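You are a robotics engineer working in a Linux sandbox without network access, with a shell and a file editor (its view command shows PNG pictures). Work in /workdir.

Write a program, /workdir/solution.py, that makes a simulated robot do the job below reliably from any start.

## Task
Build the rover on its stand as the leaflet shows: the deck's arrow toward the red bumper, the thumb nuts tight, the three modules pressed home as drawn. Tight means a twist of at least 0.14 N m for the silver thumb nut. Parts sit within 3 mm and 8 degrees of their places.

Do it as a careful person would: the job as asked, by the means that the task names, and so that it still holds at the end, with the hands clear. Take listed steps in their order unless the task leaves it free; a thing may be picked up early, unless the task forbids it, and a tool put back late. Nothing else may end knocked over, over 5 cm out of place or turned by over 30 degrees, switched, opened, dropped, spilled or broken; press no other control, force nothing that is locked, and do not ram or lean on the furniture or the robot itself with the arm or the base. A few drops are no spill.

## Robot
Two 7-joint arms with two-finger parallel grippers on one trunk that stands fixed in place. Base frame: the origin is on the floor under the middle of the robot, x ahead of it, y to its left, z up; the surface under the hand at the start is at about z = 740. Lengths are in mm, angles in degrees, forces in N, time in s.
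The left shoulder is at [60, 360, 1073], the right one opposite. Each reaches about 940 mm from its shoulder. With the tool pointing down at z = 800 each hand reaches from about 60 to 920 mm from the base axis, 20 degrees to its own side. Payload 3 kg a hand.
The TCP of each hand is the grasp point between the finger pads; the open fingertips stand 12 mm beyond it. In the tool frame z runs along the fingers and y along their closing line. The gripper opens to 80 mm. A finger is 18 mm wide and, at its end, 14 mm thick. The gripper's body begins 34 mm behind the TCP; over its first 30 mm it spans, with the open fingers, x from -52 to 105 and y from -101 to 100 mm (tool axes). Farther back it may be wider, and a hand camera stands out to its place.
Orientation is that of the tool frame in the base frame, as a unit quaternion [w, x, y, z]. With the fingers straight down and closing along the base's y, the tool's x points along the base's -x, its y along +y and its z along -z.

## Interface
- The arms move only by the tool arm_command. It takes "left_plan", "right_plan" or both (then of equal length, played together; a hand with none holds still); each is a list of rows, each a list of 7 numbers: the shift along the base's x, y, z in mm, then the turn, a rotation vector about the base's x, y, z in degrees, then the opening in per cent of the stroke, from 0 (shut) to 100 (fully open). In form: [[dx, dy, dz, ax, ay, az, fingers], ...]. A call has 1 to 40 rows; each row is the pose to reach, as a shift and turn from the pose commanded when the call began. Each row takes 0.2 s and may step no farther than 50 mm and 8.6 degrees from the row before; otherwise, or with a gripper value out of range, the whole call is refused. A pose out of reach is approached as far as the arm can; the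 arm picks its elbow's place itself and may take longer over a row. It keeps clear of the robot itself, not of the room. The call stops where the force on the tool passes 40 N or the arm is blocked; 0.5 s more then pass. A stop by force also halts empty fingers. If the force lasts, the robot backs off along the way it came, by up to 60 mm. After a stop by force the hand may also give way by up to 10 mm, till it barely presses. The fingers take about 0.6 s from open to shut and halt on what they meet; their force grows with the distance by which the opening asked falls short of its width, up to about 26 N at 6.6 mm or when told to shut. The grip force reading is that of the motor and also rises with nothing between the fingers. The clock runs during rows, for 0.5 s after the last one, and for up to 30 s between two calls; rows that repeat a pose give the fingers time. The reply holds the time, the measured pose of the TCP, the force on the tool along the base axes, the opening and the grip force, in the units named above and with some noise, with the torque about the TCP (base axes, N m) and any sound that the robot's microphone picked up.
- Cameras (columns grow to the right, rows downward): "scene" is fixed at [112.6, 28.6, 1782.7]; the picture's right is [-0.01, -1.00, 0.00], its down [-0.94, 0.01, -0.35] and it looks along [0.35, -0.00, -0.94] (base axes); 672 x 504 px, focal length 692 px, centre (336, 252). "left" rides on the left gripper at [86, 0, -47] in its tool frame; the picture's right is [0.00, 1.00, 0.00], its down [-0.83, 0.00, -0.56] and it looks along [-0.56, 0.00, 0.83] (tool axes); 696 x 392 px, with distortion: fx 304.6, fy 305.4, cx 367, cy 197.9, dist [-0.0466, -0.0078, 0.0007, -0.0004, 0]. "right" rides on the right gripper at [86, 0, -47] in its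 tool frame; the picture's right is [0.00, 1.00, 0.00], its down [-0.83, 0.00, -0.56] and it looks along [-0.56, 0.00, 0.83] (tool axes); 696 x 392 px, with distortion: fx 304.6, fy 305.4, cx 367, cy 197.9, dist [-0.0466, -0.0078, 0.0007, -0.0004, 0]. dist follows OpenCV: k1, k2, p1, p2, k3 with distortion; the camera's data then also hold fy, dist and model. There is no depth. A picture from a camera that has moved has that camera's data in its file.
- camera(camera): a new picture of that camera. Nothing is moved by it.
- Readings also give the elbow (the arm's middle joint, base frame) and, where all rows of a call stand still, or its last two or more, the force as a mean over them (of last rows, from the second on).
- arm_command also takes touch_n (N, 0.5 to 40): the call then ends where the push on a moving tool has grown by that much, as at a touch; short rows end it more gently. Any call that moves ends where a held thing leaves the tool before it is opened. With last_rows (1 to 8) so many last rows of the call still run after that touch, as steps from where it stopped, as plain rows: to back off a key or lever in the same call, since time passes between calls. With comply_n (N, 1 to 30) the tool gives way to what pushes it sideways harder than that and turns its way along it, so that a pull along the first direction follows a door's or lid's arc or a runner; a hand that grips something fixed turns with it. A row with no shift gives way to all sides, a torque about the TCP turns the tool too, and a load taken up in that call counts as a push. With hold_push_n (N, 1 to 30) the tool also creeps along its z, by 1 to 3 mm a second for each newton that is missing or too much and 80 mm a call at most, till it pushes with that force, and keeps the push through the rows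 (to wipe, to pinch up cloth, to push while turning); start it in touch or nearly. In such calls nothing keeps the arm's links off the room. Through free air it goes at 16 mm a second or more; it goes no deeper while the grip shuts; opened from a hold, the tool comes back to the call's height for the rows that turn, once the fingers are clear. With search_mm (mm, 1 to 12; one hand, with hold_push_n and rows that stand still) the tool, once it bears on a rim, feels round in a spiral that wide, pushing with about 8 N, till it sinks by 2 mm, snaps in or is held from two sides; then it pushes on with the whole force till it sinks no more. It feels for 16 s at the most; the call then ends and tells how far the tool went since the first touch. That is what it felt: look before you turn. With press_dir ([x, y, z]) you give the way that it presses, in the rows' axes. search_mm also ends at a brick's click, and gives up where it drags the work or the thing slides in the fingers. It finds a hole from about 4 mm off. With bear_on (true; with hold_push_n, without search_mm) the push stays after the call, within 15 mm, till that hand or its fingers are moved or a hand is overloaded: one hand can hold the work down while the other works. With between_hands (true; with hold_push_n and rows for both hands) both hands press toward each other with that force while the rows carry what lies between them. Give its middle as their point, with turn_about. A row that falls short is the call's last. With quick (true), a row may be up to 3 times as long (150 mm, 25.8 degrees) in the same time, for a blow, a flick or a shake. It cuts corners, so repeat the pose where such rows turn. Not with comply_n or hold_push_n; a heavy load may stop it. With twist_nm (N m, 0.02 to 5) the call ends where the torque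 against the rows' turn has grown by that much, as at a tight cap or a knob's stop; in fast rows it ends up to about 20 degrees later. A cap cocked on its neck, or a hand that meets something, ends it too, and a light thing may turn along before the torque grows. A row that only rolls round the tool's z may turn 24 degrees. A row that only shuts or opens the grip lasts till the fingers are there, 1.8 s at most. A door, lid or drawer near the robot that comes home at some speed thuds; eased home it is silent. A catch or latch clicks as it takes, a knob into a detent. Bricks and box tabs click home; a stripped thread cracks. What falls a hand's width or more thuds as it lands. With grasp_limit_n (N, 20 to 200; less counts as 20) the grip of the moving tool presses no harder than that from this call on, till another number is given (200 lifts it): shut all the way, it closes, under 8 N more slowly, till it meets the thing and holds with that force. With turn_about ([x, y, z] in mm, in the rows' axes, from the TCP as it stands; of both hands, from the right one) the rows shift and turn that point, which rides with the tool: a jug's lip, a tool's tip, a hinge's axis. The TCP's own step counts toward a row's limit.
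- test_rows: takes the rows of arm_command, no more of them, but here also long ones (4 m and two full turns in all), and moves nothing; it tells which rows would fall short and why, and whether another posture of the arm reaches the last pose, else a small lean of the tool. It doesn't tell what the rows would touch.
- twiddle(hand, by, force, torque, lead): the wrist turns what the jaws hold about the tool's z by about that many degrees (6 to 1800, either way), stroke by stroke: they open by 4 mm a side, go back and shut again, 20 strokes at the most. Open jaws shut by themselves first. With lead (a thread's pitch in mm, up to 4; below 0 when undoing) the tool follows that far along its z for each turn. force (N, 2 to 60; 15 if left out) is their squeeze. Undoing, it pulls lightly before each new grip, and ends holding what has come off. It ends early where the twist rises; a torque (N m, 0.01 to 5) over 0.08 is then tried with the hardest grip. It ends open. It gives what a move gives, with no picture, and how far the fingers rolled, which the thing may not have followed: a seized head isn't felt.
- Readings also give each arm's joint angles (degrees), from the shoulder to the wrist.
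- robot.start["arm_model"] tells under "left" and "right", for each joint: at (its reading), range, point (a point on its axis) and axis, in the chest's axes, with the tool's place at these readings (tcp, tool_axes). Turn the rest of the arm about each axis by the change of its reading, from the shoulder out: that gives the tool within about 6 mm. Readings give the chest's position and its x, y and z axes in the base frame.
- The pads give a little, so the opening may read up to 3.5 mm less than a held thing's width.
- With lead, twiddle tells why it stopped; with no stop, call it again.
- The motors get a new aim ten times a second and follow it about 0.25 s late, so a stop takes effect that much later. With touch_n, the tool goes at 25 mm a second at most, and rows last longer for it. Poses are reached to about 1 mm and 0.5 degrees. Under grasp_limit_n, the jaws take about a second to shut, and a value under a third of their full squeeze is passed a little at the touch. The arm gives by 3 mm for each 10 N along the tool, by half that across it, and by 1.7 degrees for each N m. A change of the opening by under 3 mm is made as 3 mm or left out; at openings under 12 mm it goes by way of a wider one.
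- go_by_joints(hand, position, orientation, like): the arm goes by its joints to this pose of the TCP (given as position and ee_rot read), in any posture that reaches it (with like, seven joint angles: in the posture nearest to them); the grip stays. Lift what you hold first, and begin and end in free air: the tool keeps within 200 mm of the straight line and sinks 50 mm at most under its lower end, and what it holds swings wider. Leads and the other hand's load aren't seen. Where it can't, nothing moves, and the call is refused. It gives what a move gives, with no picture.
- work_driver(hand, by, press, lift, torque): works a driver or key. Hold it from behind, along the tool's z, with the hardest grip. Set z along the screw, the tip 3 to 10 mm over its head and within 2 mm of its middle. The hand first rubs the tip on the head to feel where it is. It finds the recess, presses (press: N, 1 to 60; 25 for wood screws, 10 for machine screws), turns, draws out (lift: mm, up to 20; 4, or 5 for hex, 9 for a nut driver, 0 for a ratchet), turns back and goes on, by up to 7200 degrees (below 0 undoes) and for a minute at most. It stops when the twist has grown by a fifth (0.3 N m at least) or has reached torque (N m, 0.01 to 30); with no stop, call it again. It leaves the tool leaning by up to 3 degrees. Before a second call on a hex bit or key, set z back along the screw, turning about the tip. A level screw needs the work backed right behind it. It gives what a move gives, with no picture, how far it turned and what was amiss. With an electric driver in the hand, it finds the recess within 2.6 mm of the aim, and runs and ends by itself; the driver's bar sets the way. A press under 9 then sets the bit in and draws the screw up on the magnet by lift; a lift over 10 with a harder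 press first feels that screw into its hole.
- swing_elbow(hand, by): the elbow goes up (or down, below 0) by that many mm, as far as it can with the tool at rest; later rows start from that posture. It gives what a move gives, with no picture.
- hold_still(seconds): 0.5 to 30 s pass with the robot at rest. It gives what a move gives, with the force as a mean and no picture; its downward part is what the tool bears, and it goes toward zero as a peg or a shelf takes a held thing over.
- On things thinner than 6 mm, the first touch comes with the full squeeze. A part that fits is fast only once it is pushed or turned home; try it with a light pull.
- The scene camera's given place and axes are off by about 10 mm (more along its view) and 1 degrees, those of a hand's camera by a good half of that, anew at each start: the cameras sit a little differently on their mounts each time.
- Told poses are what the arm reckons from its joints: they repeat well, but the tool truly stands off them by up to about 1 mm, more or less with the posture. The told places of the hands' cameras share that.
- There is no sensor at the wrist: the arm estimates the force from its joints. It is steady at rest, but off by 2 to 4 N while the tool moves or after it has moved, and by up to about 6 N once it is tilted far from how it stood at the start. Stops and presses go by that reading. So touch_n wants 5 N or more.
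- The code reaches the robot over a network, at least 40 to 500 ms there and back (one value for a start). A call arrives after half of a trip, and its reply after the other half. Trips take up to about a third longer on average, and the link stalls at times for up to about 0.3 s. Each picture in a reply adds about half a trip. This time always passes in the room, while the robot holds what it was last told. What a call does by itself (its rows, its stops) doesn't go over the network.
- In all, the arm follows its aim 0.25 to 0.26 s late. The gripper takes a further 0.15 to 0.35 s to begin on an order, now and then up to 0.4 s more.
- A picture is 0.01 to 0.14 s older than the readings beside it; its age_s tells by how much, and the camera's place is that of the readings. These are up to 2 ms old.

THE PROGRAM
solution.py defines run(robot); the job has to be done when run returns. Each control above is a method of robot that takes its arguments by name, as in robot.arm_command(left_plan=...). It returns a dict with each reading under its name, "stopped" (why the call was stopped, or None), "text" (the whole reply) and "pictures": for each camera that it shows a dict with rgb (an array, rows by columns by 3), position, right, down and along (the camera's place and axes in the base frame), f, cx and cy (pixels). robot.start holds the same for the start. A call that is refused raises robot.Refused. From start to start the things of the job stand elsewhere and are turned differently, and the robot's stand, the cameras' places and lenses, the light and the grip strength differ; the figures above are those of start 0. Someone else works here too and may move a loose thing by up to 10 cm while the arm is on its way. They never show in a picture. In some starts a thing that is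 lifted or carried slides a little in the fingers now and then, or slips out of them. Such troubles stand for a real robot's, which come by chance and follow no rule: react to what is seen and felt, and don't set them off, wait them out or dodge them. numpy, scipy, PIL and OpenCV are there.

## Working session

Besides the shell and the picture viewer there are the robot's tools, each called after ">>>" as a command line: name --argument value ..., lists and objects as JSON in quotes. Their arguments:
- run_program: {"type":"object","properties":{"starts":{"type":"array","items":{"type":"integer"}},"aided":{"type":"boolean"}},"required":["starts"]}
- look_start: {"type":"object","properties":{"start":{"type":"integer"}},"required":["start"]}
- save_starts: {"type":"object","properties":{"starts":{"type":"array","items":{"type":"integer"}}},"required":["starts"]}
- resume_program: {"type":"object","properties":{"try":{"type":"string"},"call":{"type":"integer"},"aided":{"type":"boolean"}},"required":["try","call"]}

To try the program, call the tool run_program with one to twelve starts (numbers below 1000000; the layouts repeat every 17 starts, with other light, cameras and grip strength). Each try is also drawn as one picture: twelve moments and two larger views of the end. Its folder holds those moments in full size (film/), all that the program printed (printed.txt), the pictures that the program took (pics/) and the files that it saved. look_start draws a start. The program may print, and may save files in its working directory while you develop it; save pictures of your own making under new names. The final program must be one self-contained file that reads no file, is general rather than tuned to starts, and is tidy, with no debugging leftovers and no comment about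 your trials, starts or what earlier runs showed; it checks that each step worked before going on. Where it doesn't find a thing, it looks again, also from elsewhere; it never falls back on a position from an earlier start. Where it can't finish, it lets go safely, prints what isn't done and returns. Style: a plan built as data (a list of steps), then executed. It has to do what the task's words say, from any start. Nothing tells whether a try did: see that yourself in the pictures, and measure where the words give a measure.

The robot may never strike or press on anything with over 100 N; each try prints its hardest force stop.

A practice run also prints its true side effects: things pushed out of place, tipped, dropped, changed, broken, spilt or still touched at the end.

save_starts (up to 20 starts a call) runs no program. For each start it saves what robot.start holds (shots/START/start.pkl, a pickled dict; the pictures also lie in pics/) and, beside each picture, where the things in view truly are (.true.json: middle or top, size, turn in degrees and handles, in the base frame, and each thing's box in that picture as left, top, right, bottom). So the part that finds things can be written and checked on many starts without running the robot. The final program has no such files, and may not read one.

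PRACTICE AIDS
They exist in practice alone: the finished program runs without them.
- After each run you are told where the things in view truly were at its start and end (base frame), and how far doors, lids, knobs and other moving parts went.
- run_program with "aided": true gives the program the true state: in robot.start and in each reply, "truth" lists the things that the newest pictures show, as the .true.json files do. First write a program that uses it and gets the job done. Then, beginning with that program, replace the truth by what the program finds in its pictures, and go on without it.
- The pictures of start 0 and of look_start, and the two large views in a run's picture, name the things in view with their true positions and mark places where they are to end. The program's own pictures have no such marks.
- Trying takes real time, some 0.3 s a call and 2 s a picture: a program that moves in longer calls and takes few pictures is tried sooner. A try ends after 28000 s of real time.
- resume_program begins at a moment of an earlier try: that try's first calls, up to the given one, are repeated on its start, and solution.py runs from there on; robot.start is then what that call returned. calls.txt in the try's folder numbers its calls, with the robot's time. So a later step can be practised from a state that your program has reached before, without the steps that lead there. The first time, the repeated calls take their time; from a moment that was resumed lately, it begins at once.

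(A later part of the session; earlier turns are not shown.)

```bash
cd /workdir; md5sum solution.py; wc -l solution.py dev/src/*.py; ls runs | tail -30
```

```text
74b983462dee04fe75150668dc608266  solution.py
  2519 solution.py
   267 dev/src/a_geom.py
   152 dev/src/b_kit.py
   187 dev/src/c_view.py
    59 dev/src/d_fit.py
   393 dev/src/e_find.py
   214 dev/src/f_arm.py
   327 dev/src/g_plan.py
   129 dev/src/h_scene.py
   273 dev/src/i_hands.py
   518 dev/src/j_job.py
  5038 total
042_start860
042_start861
042_start862
042_start864
042_start866
043_start681
043_start682
043_start686
043_start687
043_start851
043_start855
043_start859
043_start860
043_start861
043_start863
043_start865
043_start866
044_start863
045_start1020
045_start1021
045_start1023
045_start1024
045_start1025
045_start1028
045_start1029
045_start1030
045_start1032
045_start1033
045_start1034
045_start1035
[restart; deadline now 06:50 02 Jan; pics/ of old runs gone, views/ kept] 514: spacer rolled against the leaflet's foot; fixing
solution.py = DEV build (x_fresh.py; resume 032_start514 @144) until rebuilt
Run 034 = that resume (views + ck with the spacer at the leaflet's foot)
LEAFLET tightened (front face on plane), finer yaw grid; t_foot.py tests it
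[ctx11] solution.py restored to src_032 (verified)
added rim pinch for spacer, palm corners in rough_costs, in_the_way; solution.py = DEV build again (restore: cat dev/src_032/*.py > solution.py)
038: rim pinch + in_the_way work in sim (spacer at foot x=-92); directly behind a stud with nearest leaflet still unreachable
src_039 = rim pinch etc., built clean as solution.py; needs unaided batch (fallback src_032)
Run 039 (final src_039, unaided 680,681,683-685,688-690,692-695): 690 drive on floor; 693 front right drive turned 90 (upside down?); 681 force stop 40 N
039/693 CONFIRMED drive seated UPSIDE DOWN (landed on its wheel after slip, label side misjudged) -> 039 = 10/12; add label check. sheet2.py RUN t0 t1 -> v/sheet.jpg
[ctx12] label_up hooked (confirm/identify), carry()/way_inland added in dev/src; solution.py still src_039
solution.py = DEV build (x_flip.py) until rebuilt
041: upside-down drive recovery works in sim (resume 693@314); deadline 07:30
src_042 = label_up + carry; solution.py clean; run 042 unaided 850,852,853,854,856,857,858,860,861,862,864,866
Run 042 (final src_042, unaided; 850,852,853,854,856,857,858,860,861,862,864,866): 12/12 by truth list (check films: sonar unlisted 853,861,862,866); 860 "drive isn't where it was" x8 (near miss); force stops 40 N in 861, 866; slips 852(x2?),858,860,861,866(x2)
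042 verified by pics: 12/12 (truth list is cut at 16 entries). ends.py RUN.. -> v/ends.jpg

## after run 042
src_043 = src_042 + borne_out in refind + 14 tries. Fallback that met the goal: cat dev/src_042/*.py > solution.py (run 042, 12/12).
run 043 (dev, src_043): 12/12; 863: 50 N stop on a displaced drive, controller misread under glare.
```

```bash
cd /workdir/dev; cat src/j_job.py
```

```text
# ---------------------------------------------------------------- the steps of the job

# Where a part belongs, how far above that it begins to go in, the heights at which it may be let go, how far
# it may stand proud till it is made fast, and whether it is a push fit.
Seat = namedtuple("Seat", "name kind pose entry drops proud plugged", defaults=[(0,), 0, False])
PROBES = [0 * X] + [far * turn(a * Z) @ X for far in (0.8, 1.6) for a in (0, 180, 90, 270, 45, 225, 135, 315)]
LEVEL = (10, 10, 0.01, 0.001, 0.001, 3)
OVER_CHASSIS = np.array([(-45, 0, 65), (45, 0, 65)])
TIPPING_PUSH, FIRM_PUSH, HARDEST_PUSH = 10, 19, 31
TIGHT, NUT_GRIP, WRIST_STROKE = 0.16, 32, 282


def goals_of(seat):
    return [(0.25 * k, moved(seat.pose, drop * Z)) for k, drop in enumerate(seat.drops)]


def tipping_way(seat):
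    """The way that a hard push on a seat tips the rover; none where the seat is over the stand."""
    return np.sign(seat.pose[0, 3]) * X * (abs(seat.pose[0, 3]) > STAND_END)


def rolled(tool, start, end):
    """Tool poses, a row apart, that turn clockwise from one angle to another."""
    count = max(1, int(np.ceil(abs(end - start) / 23.6)))
    return list(stepped(tool, np.outer(np.linspace(start, end, count + 1), np.r_[0 * Z, -Z])))


class Builder(Hands):
    """Each step either does its part of the job and sees that it is done, or raises a Setback and can be tried anew."""

    def find_kit(self):
        """Finds the mat from above, then calibrates the cameras and finds all that lies about from near by."""
        views, score = [], 0
        for ahead, aside in ((520, 220), (640, 260), (420, 300)):
            if score < 0.9:
                for arm in self.arms:
                    arm.frame = np.eye(4)
                    arm.swing(self.lookout(arm, ahead, aside)) or arm.slide(self.lookout(arm, ahead, aside))
                views += [arm.look() for arm in self.arms]
                frame, score = locate_kit(views)
        if score < 0.7:
            raise Setback("the kit isn't in sight")
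        frame = frame @ fit(FIXTURES, np.eye(4), [view.placed(frame, np.eye(4)) for view in views],
                            (), LEVEL, (8, 5, 3))[0]
        self.scene = Scene([(LEAFLET, pose((0, 230, 139), turn(60 * X)))])
        for arm in self.arms:
            arm.frame = frame
        self.working = self.arms[0]
        sweeps = [(arm, self.sweep(arm)) for arm in self.arms[::-1]]
        points = []
        for arm, views in sweeps:
            arm.correction, seen = calibrate(views)
            points.append(seen)
        for doubt, reaches in ((LEVEL, (28, 18, 11, 7)), ((10, 10, 10, 0.001, 0.001, 3), (4, 2, 1.5))):
            views = [view.placed(frame, arm.correction) for arm, views in sweeps for view in views]
            shift, share = fit(FIXTURES, np.eye(4), views, (), doubt, reaches)
            frame = frame @ shift
        if share < 0.4:
            raise Setback("the pictures don't agree on where the kit is")
        views = [view.placed(frame, arm.correction) for arm, views in sweeps for view in views]
        for arm in self.arms:
            arm.frame = frame
        self.scene = Scene(locate_leaflet(views, inward(frame, np.concatenate(points))) + locate_clutter(views))
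        self.scene.things.append(Thing(KINDS["deck"],
                                       fit(DECK, pose(DECK_ON_RAILS), views, (), LEVEL, (12, 7, 4, 2))[0]))
        self.scene.update(views)

    def find_parts(self):
        """Looks for the parts that are missing: where they were, on the rover, and then all over the table."""
        for look in (self.follow_leads, self.search_tops, self.search_table, self.follow_leads):
            if self.scene.missing():
                look()

    def follow_leads(self):
        for _ in range(4):
            if self.scene.missing() and self.scene.leads:
                spot, radius = self.scene.leads.pop(0)
                self.scene.update(self.look_round(spot, 3 + radius // 60, (130 + radius, 190 + radius)), spot, radius)

    def search_tops(self):
        """Looks whether a part that was lost has fallen onto the chassis or the deck."""
        for spots in (OVER_CHASSIS, DECK_ON_RAILS + np.outer((-40, 40), X)):
            if self.scene.missing() and self.scene.once_lost and self.scene.relief().at(spots).min() > 20:
                self.scene.explain_tops([view for spot in spots for view in self.look_round(spot, 3, (190, 240))])

    def search_table(self):
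        turned = RANDOM.uniform(-30, 30)
        self.scene.update([view for arm in self.by_turn() for view in self.sweep(arm, turned)])

    def review(self, spot):
        """After a setback: frees the hand, looks at what lies round the spot, and finds what has gone missing."""
        if self.scene and self.scene.things:
            self.recover()
            self.follow_board()
            if spot is not None:
                self.scene.update(self.look_round(spot, 3, (190, 240)), spot, 90)
            self.find_parts()

    def follow_board(self):
        """Looks whether the work board, which lies loose, has been shifted, and keeps the frame on it."""
        views = self.look_round(np.array([0, -70, PLATE_TOP]), 3, (250, 290))
        riders = [(CHASSIS, np.eye(4))] + self.scene.bodies()[1:]
        still = fit(BOARD, np.eye(4), views, riders, (0.3, 0.03), (2,))[1]
        guesses = pose(sorted(itertools.product(range(-60, 61, 20), range(-60, 61, 20), [0]), key=length))
        wide = (fit(FIXTURES, guess, views, (), LEVEL, (28, 18, 11))[0] for guess in guesses if still < 0.35)
        for guess in itertools.chain([np.eye(4)], wide):
            shift, share = fit(BOARD, guess, views, [(shape, guess @ at) for shape, at in riders], LEVEL, (12, 7, 4, 2))
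            if share > max(still + 0.15, 0.55):
                for arm in self.arms:
                    arm.frame = arm.frame @ shift
                return self.scene.leave_behind(inverse(shift))

    def locate_seat(self, seat, views, others):
        """Where a seat is by these pictures of the chassis or of the deck, which both have a little play."""
        shape, home = (DECK, DECK_SEAT.pose) if seat.pose[2, 3] > DECK_TOP else (CHASSIS, np.eye(4))
        others = [body for body in others if body[0] not in (shape, FIXTURES)]
        near = fit(shape, home, views, others, (0.5, 0.5, 0.4, 0.005, 0.005, 0.1), (5, 3, 2))
        far = fit(shape, home, views, others, (3, 3, 0.4, 0.005, 0.005, 0.3), (15, 10, 6, 3, 2))
        found, share = far if far[1] > near[1] + 0.05 else near
        return found @ inverse(home) @ seat.pose if share > 0.25 else seat.pose

    def make_room(self, seats):
        """Sets aside the parts that the growing rover would put out of reach."""
        for number, seat in enumerate(seats):
            built = [(earlier.kind.shape, earlier.pose) for earlier in seats[:number]]
            if not built or seats[number - 1].kind is seat.kind:
                continue
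            for _ in range(2 * seat.kind.count + 2):
                if not any(self.move_away(thing) or self.free_up(thing) for thing in self.hemmed_in(seat, built)):
                    break

    def hemmed_in(self, seat, built):
        """The parts for a seat that lie near the chassis and will be hard to fetch once these bodies are there."""
        for thing in self.scene.loose(seat.kind):
            if np.all(abs(thing.spot[:2] - 25 * Y[:2]) < (215, 150)) and thing.stopovers < 2:
                later = self.scene.relief(thing).plus(built)
                if not best_transfer(thing.kind, thing.pose, goals_of(seat), later, self.arms, 2.5):
                    yield thing

    def move_away(self, thing):
        """Takes a part to a free place from which it can be fetched later; tells whether there was a way."""
        number = [seat.kind for seat in SEATS].index(thing.kind)
        relief = self.scene.relief(thing)
        later = relief.plus([(seat.kind.shape, seat.pose) for seat in SEATS[:number]] + [thing.body])
        transfer = best_stopover(thing.kind, thing.pose, goals_of(SEATS[number]), relief, self.by_turn(), later)
        if transfer:
            self.shift(thing, transfer)
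        return bool(transfer)

    def free_up(self, thing):
        """Makes room round a part, and tells whether there was a way.

        It sets a loose neighbour aside, or drags the part out, or else takes away what is in the hand's way,
        even off the open chassis.
        """
        neighbours = self.scene.near(outward(thing.pose, thing.kind.skin), 35, thing)
        if any(self.move_away(other) for other in neighbours if not other.seat):
            return True
        if self.drag(thing):
            self.review(thing.spot)
            return True
        others = self.in_the_way(thing) + [other for other in neighbours if other.seat]
        return any(self.move_away(other) for other in others if not (other.seat and self.scene.seated(DECK_SEAT)))

    def in_the_way(self, thing):
        """The parts that keep the hand from the grasp which it would take if this part lay alone."""
        aloft = [(0, moved(thing.pose, 100 * Z))]
        alone = best_transfer(thing.kind, thing.pose, aloft, self.scene.ground, self.arms, LAST_RESORT)
        if not alone:
            return []
        tools = np.array([backed_off(alone.pick.tool, back) for back in (0, 25, 50)])
        hand = np.concatenate([carried(tools, PALM_SHELL), finger_points(tools, alone.pick.opening)], 1)
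        return self.scene.near(hand.reshape(-1, 3), 7, thing)

    def shift(self, thing, transfer):
        self.take(thing, transfer)
        thing.seat, thing.stopovers = None, thing.stopovers + 1
        self.set_down(transfer.arm, transfer.put)

    def fetch(self, seat):
        """Takes the handiest part for a seat, setting it down in between where one grasp won't do."""
        goals = goals_of(seat)
        for _ in range(5):
            options = []
            urgent = [thing for thing in self.scene.obstacles(seat) if thing.kind is seat.kind]
            for thing in sorted(self.scene.loose(seat.kind),
                                key=lambda thing: (thing not in urgent, length(thing.spot))):
                direct = best_transfer(seat.kind, thing.pose, goals, self.scene.relief(thing), self.by_turn())
                options.append((direct.cost if direct else np.inf, thing, direct))
                if options[-1][0] < 2.2:
                    break
            for cost, thing, direct in sorted(options, key=lambda option: (option[1] not in urgent, option[0])):
                relief, detour = self.scene.relief(thing), None
                if cost > 3 + 2 * thing.stopovers:
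                    detour = best_stopover(seat.kind, thing.pose, goals, relief, self.by_turn(), relief)
                if detour and detour.cost / 2 + 1 < cost:
                    self.shift(thing, detour)
                    break
                if direct:
                    self.take(thing, direct)
                    return direct
            else:
                if not any(self.free_up(thing) for _, thing, _ in options):
                    break
        raise Setback(f"no {seat.kind.name} lies where a hand can take it", options[0][1].spot if options else None)

    def line_up(self, arm, seat):
        """Brings the load over its seat, by pictures that show both; gives the tool's pose for the part at home."""
        for _ in range(4):
            view = self.study_load(arm)
            load = view.tool @ arm.held
            home = self.locate_seat(seat, [view], self.scene.bodies(arm.load) + [(seat.kind.shape, load)])
            tool = likest(seat.kind, load, at_height(home, seat.pose[2, 3])) @ inverse(arm.held)
            hover = moved(tool, (seat.entry + 12) * Z)
            mm, degrees = apart(view.tool, hover)
            if mm < 3 and degrees < 4:
                return tool
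            lowest = moved(tool[None], (max(seat.drops) + 2) * Z)
            if np.isinf(arm.strain(lowest) + crowding(self.scene.relief(arm.load), lowest, view.opening)):
                break
            arm.slide(hover, 8)
        raise Setback(f"the {seat.kind.name} sits badly in the fingers")

    def push(self, arm, lowest, rim=np.inf, on_rim=HARDEST_PUSH, tipping=0 * X):
        """Pushes down, a little more each time, till something snaps in; above the height of a rim, less hard.

        Given the way that the push would tip the rover, the hand braces against that.
        """
        lean = 0.2 * unit((inward(arm.frame, arm.linkage.points[0]) - arm.tool[:3, 3]) * (1, 1, 0))
        in_line = arm.tool[:3, 3]
        for _ in range(28):
            at, force, home = arm.tool[:3, 3], arm.reading("wrist_force")[2], arm.snapped
            if at[2] < lowest or force > (on_rim if at[2] > rim else HARDEST_PUSH):
                break
            if force < TIPPING_PUSH:
                in_line = at
            brace = -tipping * np.clip((at - in_line) @ tipping - 0.1, 0, 1.5)
            if not arm.play([moved(arm.aim, 1.3 * (lean - Z) + brace)]) or home:
                break

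    def ease(self, arm):
        """Takes the load off the hand where it is."""
        arm.slide(pose(arm.tool[:3, 3], arm.aim[:3, :3]), 3)

    def lower_in(self, arm, seat, drop):
        """Feels for the way into a loose seat, in ever wider rings, and lowers the load till it is a drop from home."""
        for number, probe in enumerate(PROBES):
            if number % 3 == 0:
                tool = self.line_up(arm, seat)
            arm.settle(moved(tool, turn_onto(X, tool[:3, 0] * (1, 1, 0)) @ probe + (seat.entry + 2) * Z))
            arm.sink(tool[2, 3] + drop + 0.2)
            if arm.tool[2, 3] - tool[2, 3] < max(drop + 3, seat.entry - 8):
                return
            arm.slide(moved(tool, (seat.entry + (12 if number % 3 == 2 else 2)) * Z), 4)
        raise Setback(f"the {seat.kind.name} didn't go into its place", seat.pose[:3, 3])

    def plug_in(self, arm, seat):
        """Pushes a module into its socket, trying a little to the sides where it stays on the rim."""
        for number, probe in enumerate(PROBES[:9]):
            tool = self.line_up(arm, seat)
            rim = tool[2, 3] + seat.entry - 1.4
            arm.settle(moved(tool, 1.5 * turn_onto(X, tool[:3, 0] * (1, 1, 0)) @ probe + (seat.entry + 2) * Z))
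            self.push(arm, tool[2, 3] - 3, rim, FIRM_PUSH + number, tipping_way(seat))
            if arm.snapped or arm.tool[2, 3] < rim:
                return
            arm.slide(moved(tool, (seat.entry + 12) * Z), 4)
        raise Setback(f"the {seat.kind.name} didn't go into its socket", seat.pose[:3, 3])

    def place(self, seat):
        """Fetches a part, puts it in its seat and looks whether it is there."""
        for thing in self.scene.loose(seat.kind):
            if sits_in(seat, thing.pose, seat.pose) and not self.scene.seated(seat):
                thing.seat = seat
        if self.scene.seated(seat):
            return
        for _ in range(4):
            others = [thing for thing in self.scene.obstacles(seat) if thing.kind is not seat.kind]
            if not any(self.move_away(thing) or self.free_up(thing) for thing in others):
                break
        transfer = self.fetch(seat)
        arm, thing = transfer.arm, transfer.arm.load
        drop = (transfer.put.tool @ transfer.held)[2, 3] - seat.pose[2, 3]
        self.carry(arm, moved(transfer.put.tool, (seat.entry + 12 - drop) * Z))
        arm.snapped = False
        if seat.plugged:
            self.plug_in(arm, seat)
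        else:
            self.lower_in(arm, seat, drop)
        self.ease(arm)
        self.let_go(arm, transfer.put.opening)
        thing.pose, thing.seat, thing.fast = likest(seat.kind, thing.pose, seat.pose), seat, arm.snapped
        if not thing.fast:
            self.approve(seat, [arm.look()])

    def seen_in(self, seat, views, finished=False):
        """Whether these pictures show a part in its seat; if so, they also tell how proud it stands."""
        thing, kind = self.scene.seated(seat), seat.kind
        home = self.locate_seat(seat, views, self.scene.bodies())
        findings = [confirm(kind, moved(home, high * Z), views, self.scene.bodies(thing), (1.5, 3))
                    for high in np.arange(0, seat.proud + 1, 2.5)]
        best = max(filter(None, findings), key=merit, default=None)
        if not (best and plausible(best) and sits_in(seat, best.pose, home, finished)):
            return False
        proud = np.clip(best.pose[2, 3] - home[2, 3], 0, seat.proud)
        thing.pose = likest(kind, thing.pose, at_height(home, seat.pose[2, 3] + proud))
        return True

    def approve(self, seat, views):
        """Sees that a part that isn't fast yet is in its seat, taking more pictures where these leave a doubt."""
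        thing = self.scene.seated(seat)
        if not self.seen_in(seat, views):
            views = self.look_round(thing.spot, 3, NEAR, thing)
            if not self.seen_in(seat, views):
                thing.seat = None
                self.refind(thing, views)
                raise Setback(f"the {seat.name} doesn't sit in its place")

    def look_over(self):
        return [view for spot in OVER_CHASSIS for view in self.look_round(spot, 2, (210, 250))]

    def inspect(self, seats):
        """Looks these seats over from all sides, and mends what is amiss."""
        views = self.look_over()
        for seat in filter(self.scene.seated, seats):
            self.approve(seat, views)
        while not all(map(self.scene.seated, seats)):
            self.place(next(seat for seat in seats if not self.scene.seated(seat)))

    def seen_home(self, seat):
        thing = self.scene.seated(seat)
        return self.seen_in(seat, self.look_round(thing.spot, 3, NEAR, thing), finished=True)

    def sign_off(self, seats):
        """Looks the finished rover over."""
        views = self.look_over()
        for seat in seats:
            if not (self.seen_in(seat, views, finished=True) or self.seen_home(seat)):
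                raise Setback(f"the {seat.name} isn't seen in its place")

    def over_nut(self, seat, opening):
        """Sets open jaws round a nut, the wrist wound back for a long stroke; gives the arm and the tool's pose."""
        tools = pose(seat.pose[:3, 3] + (FINGERTIP + 2) * Z, np.array([tool_axes(yaw) for yaw in range(0, 360, 6)]))
        options = []
        for arm in self.by_turn():
            joints, way = arm.linkage.solve(arm.frame @ tools)[0][:, 6], arm.linkage.axes[6] @ arm.linkage.tool[:3, 2]
            wound_back = abs(joints - (arm.linkage.low[6] + 20 if way > 0 else arm.linkage.high[6] - 20))
            options.append((np.median(arm.strain(tools)) + 0.3 * len(options), arm, tools[wound_back.argmin()]))
        _, arm, tool = min(options, key=lambda option: option[0])
        self.travel(arm, moved(tool, 35 * Z))
        arm.set_jaws(opening)
        view, nut = arm.look(), self.scene.seated(seat)
        seen, share = fit(NUT, nut.pose, [view], self.scene.bodies(nut), (1, 1, 0.1, 0.1, 0.1, 0.1), (8, 5, 3, 2))
        tool = moved(tool, np.clip(seen[:3, 3] - nut.pose[:3, 3], -1.5, 1.5) * (0.6, 0.6, 0) * (share > 0.5))
        if not arm.settle(tool, 0.5, touch_n=14):
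            raise Setback("the fingers met something beside the thumb nut", nut.spot)
        return arm, tool

    def stroke(self, arm, tool, start, end, opening):
        """Turns a nut from one angle to another and opens the jaws.

        Gives the tool's pose, better centred, and the twist that the nut bore: by how much the wrist's reading fell
        as the jaws opened, for the reading's error stays the same while the arm stands still.
        """
        arm.play(rolled(tool, start, start))
        if not -2.5 < arm.grip(NUT_GRIP) - 2 * NUT.high[0] < 1.5:
            arm.set_jaws(opening)
            raise Setback("the jaws missed the thumb nut")
        gripped = [arm.tool]
        turned = arm.play(rolled(moved(tool, -1.5 * Z), start, end))
        gripped.append(arm.tool)
        twist = arm.reading("wrist_torque")[2]
        arm.set_jaws(opening)
        if not turned:
            raise Setback("the wrist was stopped while turning the thumb nut")
        for held in gripped:
            tool = moved(tool, 0.6 * held[:3, 1] * (1, 1, 0) * np.clip(-inward(held, tool[:3, 3])[1], -1, 1))
        return tool, twist - arm.reading("wrist_torque")[2]

    def tighten(self, seat):
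        """Runs a nut down in long strokes till the pads slip on it, then measures in short ones that it is tight."""
        self.place(seat)
        nut, opening = self.scene.seated(seat), 2 * NUT.high[0] + 6
        for strokes in (9, 2, 4):
            arm, tool = self.over_nut(seat, opening)
            for _ in range(strokes):
                tool, _ = self.stroke(arm, tool, 0, WRIST_STROKE, opening)
                arm.play(rolled(moved(tool, 2 * Z), WRIST_STROKE, 0))
            twists = []
            while len(twists) < 12 and not nut.fast:
                tool, twist = self.stroke(arm, tool, 7 * len(twists), 7 * len(twists) + 8, opening)
                twists.append(twist)
                nut.fast = np.sum(np.array(twists) >= TIGHT) > 1
            self.let_go(arm, opening)
            if nut.fast:
                nut.pose = at_height(nut.pose, seat.pose[2, 3])
                return
            self.approve(seat, [arm.look()])
        raise Setback(f"the {seat.name} doesn't come tight")

    def point_at(self, arm, spot, gap, lean=0):
        """Brings the shut fingertips over what stands at a spot; gives the tool's pose at which they would touch it."""
        tool = pose(spot, tool_axes(90 - 90 * arm.outside, -lean)) @ pose((-9 * np.sign(lean), 0, -FINGERTIP))
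        tool = moved(tool, -headroom(self.scene.relief().wider[2], finger_points(tool[None], 0))[0] * Z)
        self.travel(arm, moved(tool, 38 * Z), 0)
        if not arm.settle(moved(tool, gap * Z), 0.5):
            raise Setback(f"the {arm.side} hand was stopped over the rover", spot)
        return tool

    @contextmanager
    def holding_down(self, arm, spot):
        """Keeps one hand's fingertips on the rover while the other hand works."""
        self.point_at(arm, spot, gap=3, lean=25)
        arm.slide(moved(arm.aim, -4 * Z), 2)
        self.working = None
        try:
            yield
        finally:
            self.withdraw()
            self.working = arm
            self.let_go(arm, 0)

    def press(self, seat):
        """Presses a module that hasn't snapped in yet home with the fingertips, while the far end is held down."""
        self.place(seat)
        thing, tipping = self.scene.seated(seat), tipping_way(seat)[0]
        if thing.fast:
            return
        helper, arm = self.arms if tipping >= 0 else self.arms[::-1]
        with self.holding_down(helper, seat.pose[:3, 3] * (-1, 1, 1)) if tipping else nullcontext():
            arm.snapped = False
            touching = self.point_at(arm, thing.pose[:3, 3], gap=seat.entry)
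            self.push(arm, touching[2, 3] - seat.proud - 4)
            firm = arm.reading("wrist_force")[2] > HARDEST_PUSH
            proud = (thing.pose - seat.pose + arm.tool - touching)[2, 3]
            self.ease(arm)
            self.let_go(arm, 0)
        if arm.snapped or firm and proud < 3 and self.seen_home(seat):
            thing.pose, thing.fast = seat.pose, True
        elif firm and proud > seat.entry - 1.4:
            thing.pose, thing.seat = moved(seat.pose, (seat.entry + 1) * Z), None
            raise Setback(f"the {seat.name} stands on the rim of its socket")
        else:
            self.approve(seat, [self.working.look()])
            raise Setback(f"the {seat.name} hasn't gone home")


def sits_in(seat, where, home, finished=False):
    """Whether a part is in its seat; till it is made fast it may stand proud, and a push fit may be cocked too."""
    off = difference(home, likest(seat.kind, home, where))
    proud, cocked = (0, False) if finished else (seat.proud, seat.plugged)
    return length(off[:2]) < 2.4 + 1.6 * cocked and -2.4 < off[2] < proud + 2.4 and length(off[3:]) < 6 + 9 * cocked


def actions_for(seat):
    return [Builder.place] + [Builder.press] * seat.plugged + [Builder.tighten] * (seat.kind is KINDS["thumb nut"])


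# ---------------------------------------------------------------- the plan

PLACES = ["rear left", "front left", "rear right", "front right"]
DRIVE_SEATS = [Seat(f"{place} wheel drive", KINDS["wheel drive"], pose((x, y, 52.7), turn(180 * Z * (y < 0))), 6.2)
               for place, (x, y) in zip(PLACES, POCKETS)]
BATTERY_SEAT = Seat("battery", KINDS["battery"], pose(51.5 * Z), 6.2)
SPACER_SEATS = [Seat(f"{place} spacer", KINDS["spacer"], pose((x, y, 54)), 39, drops=(1, 7, 14, 22))
                for place, (x, y) in zip(PLACES, STUDS)]
DECK_SEAT = Seat("deck", KINDS["deck"], pose(DECK_TOP * Z), 15)
NUT_SEATS = [Seat(f"{place} thumb nut", KINDS["thumb nut"], pose((x, y, 75)), 12, drops=(4,), proud=5)
             for place, (x, y) in zip(PLACES, STUDS)]
MODULE_SEATS = [Seat(name, KINDS[name], pose(at), 7, proud=5, plugged=True) for name, at
                in (("controller", (80, 0, 80.4)), ("motor driver", (-78, 0, 81)), ("range sensor", (-1.8, 0, 120)))]
UNDER_DECK, ON_TOP = DRIVE_SEATS + [BATTERY_SEAT] + SPACER_SEATS, [DECK_SEAT] + NUT_SEATS + MODULE_SEATS
SEATS = UNDER_DECK + ON_TOP

Step = namedtuple("Step", "name action arguments tries needed", defaults=[(), 14, True])


def steps_for(seats):
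    return [Step(f"{action.__name__} the {seat.name}", action, [seat])
            for seat in seats for action in actions_for(seat)]


PLAN = [
    Step("find the kit", Builder.find_kit, tries=3),
    Step("find the parts", Builder.find_parts, tries=2, needed=False),
    Step("make room round the chassis", Builder.make_room, [SEATS], tries=6, needed=False),
    *steps_for(UNDER_DECK),
    Step("check the parts under the deck", Builder.inspect, [UNDER_DECK]),
    *steps_for(ON_TOP),
    Step("check the rover", Builder.sign_off, [ON_TOP], tries=2),
]


def attempt(builder, step):
    """Carries a step out, anew after each setback; tells whether it worked."""
    spot = None
    for number in range(step.tries):
        try:
            if number:
                builder.review(spot)
            step.action(builder, *step.arguments)
            return True
        except (Setback, ValueError, builder.refused) as trouble:
            spot = getattr(trouble, "spot", None)
            print(f"{step.name}: {trouble}")
    return False


def run(robot):
    builder = Builder(robot)
    for number, step in enumerate(PLAN):
        if not attempt(builder, step) and step.needed:
            print("Not done:", ", ".join(step.name for step in PLAN[number:]))
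            break
    else:
        print("The rover is built.")
    builder.withdraw()
```

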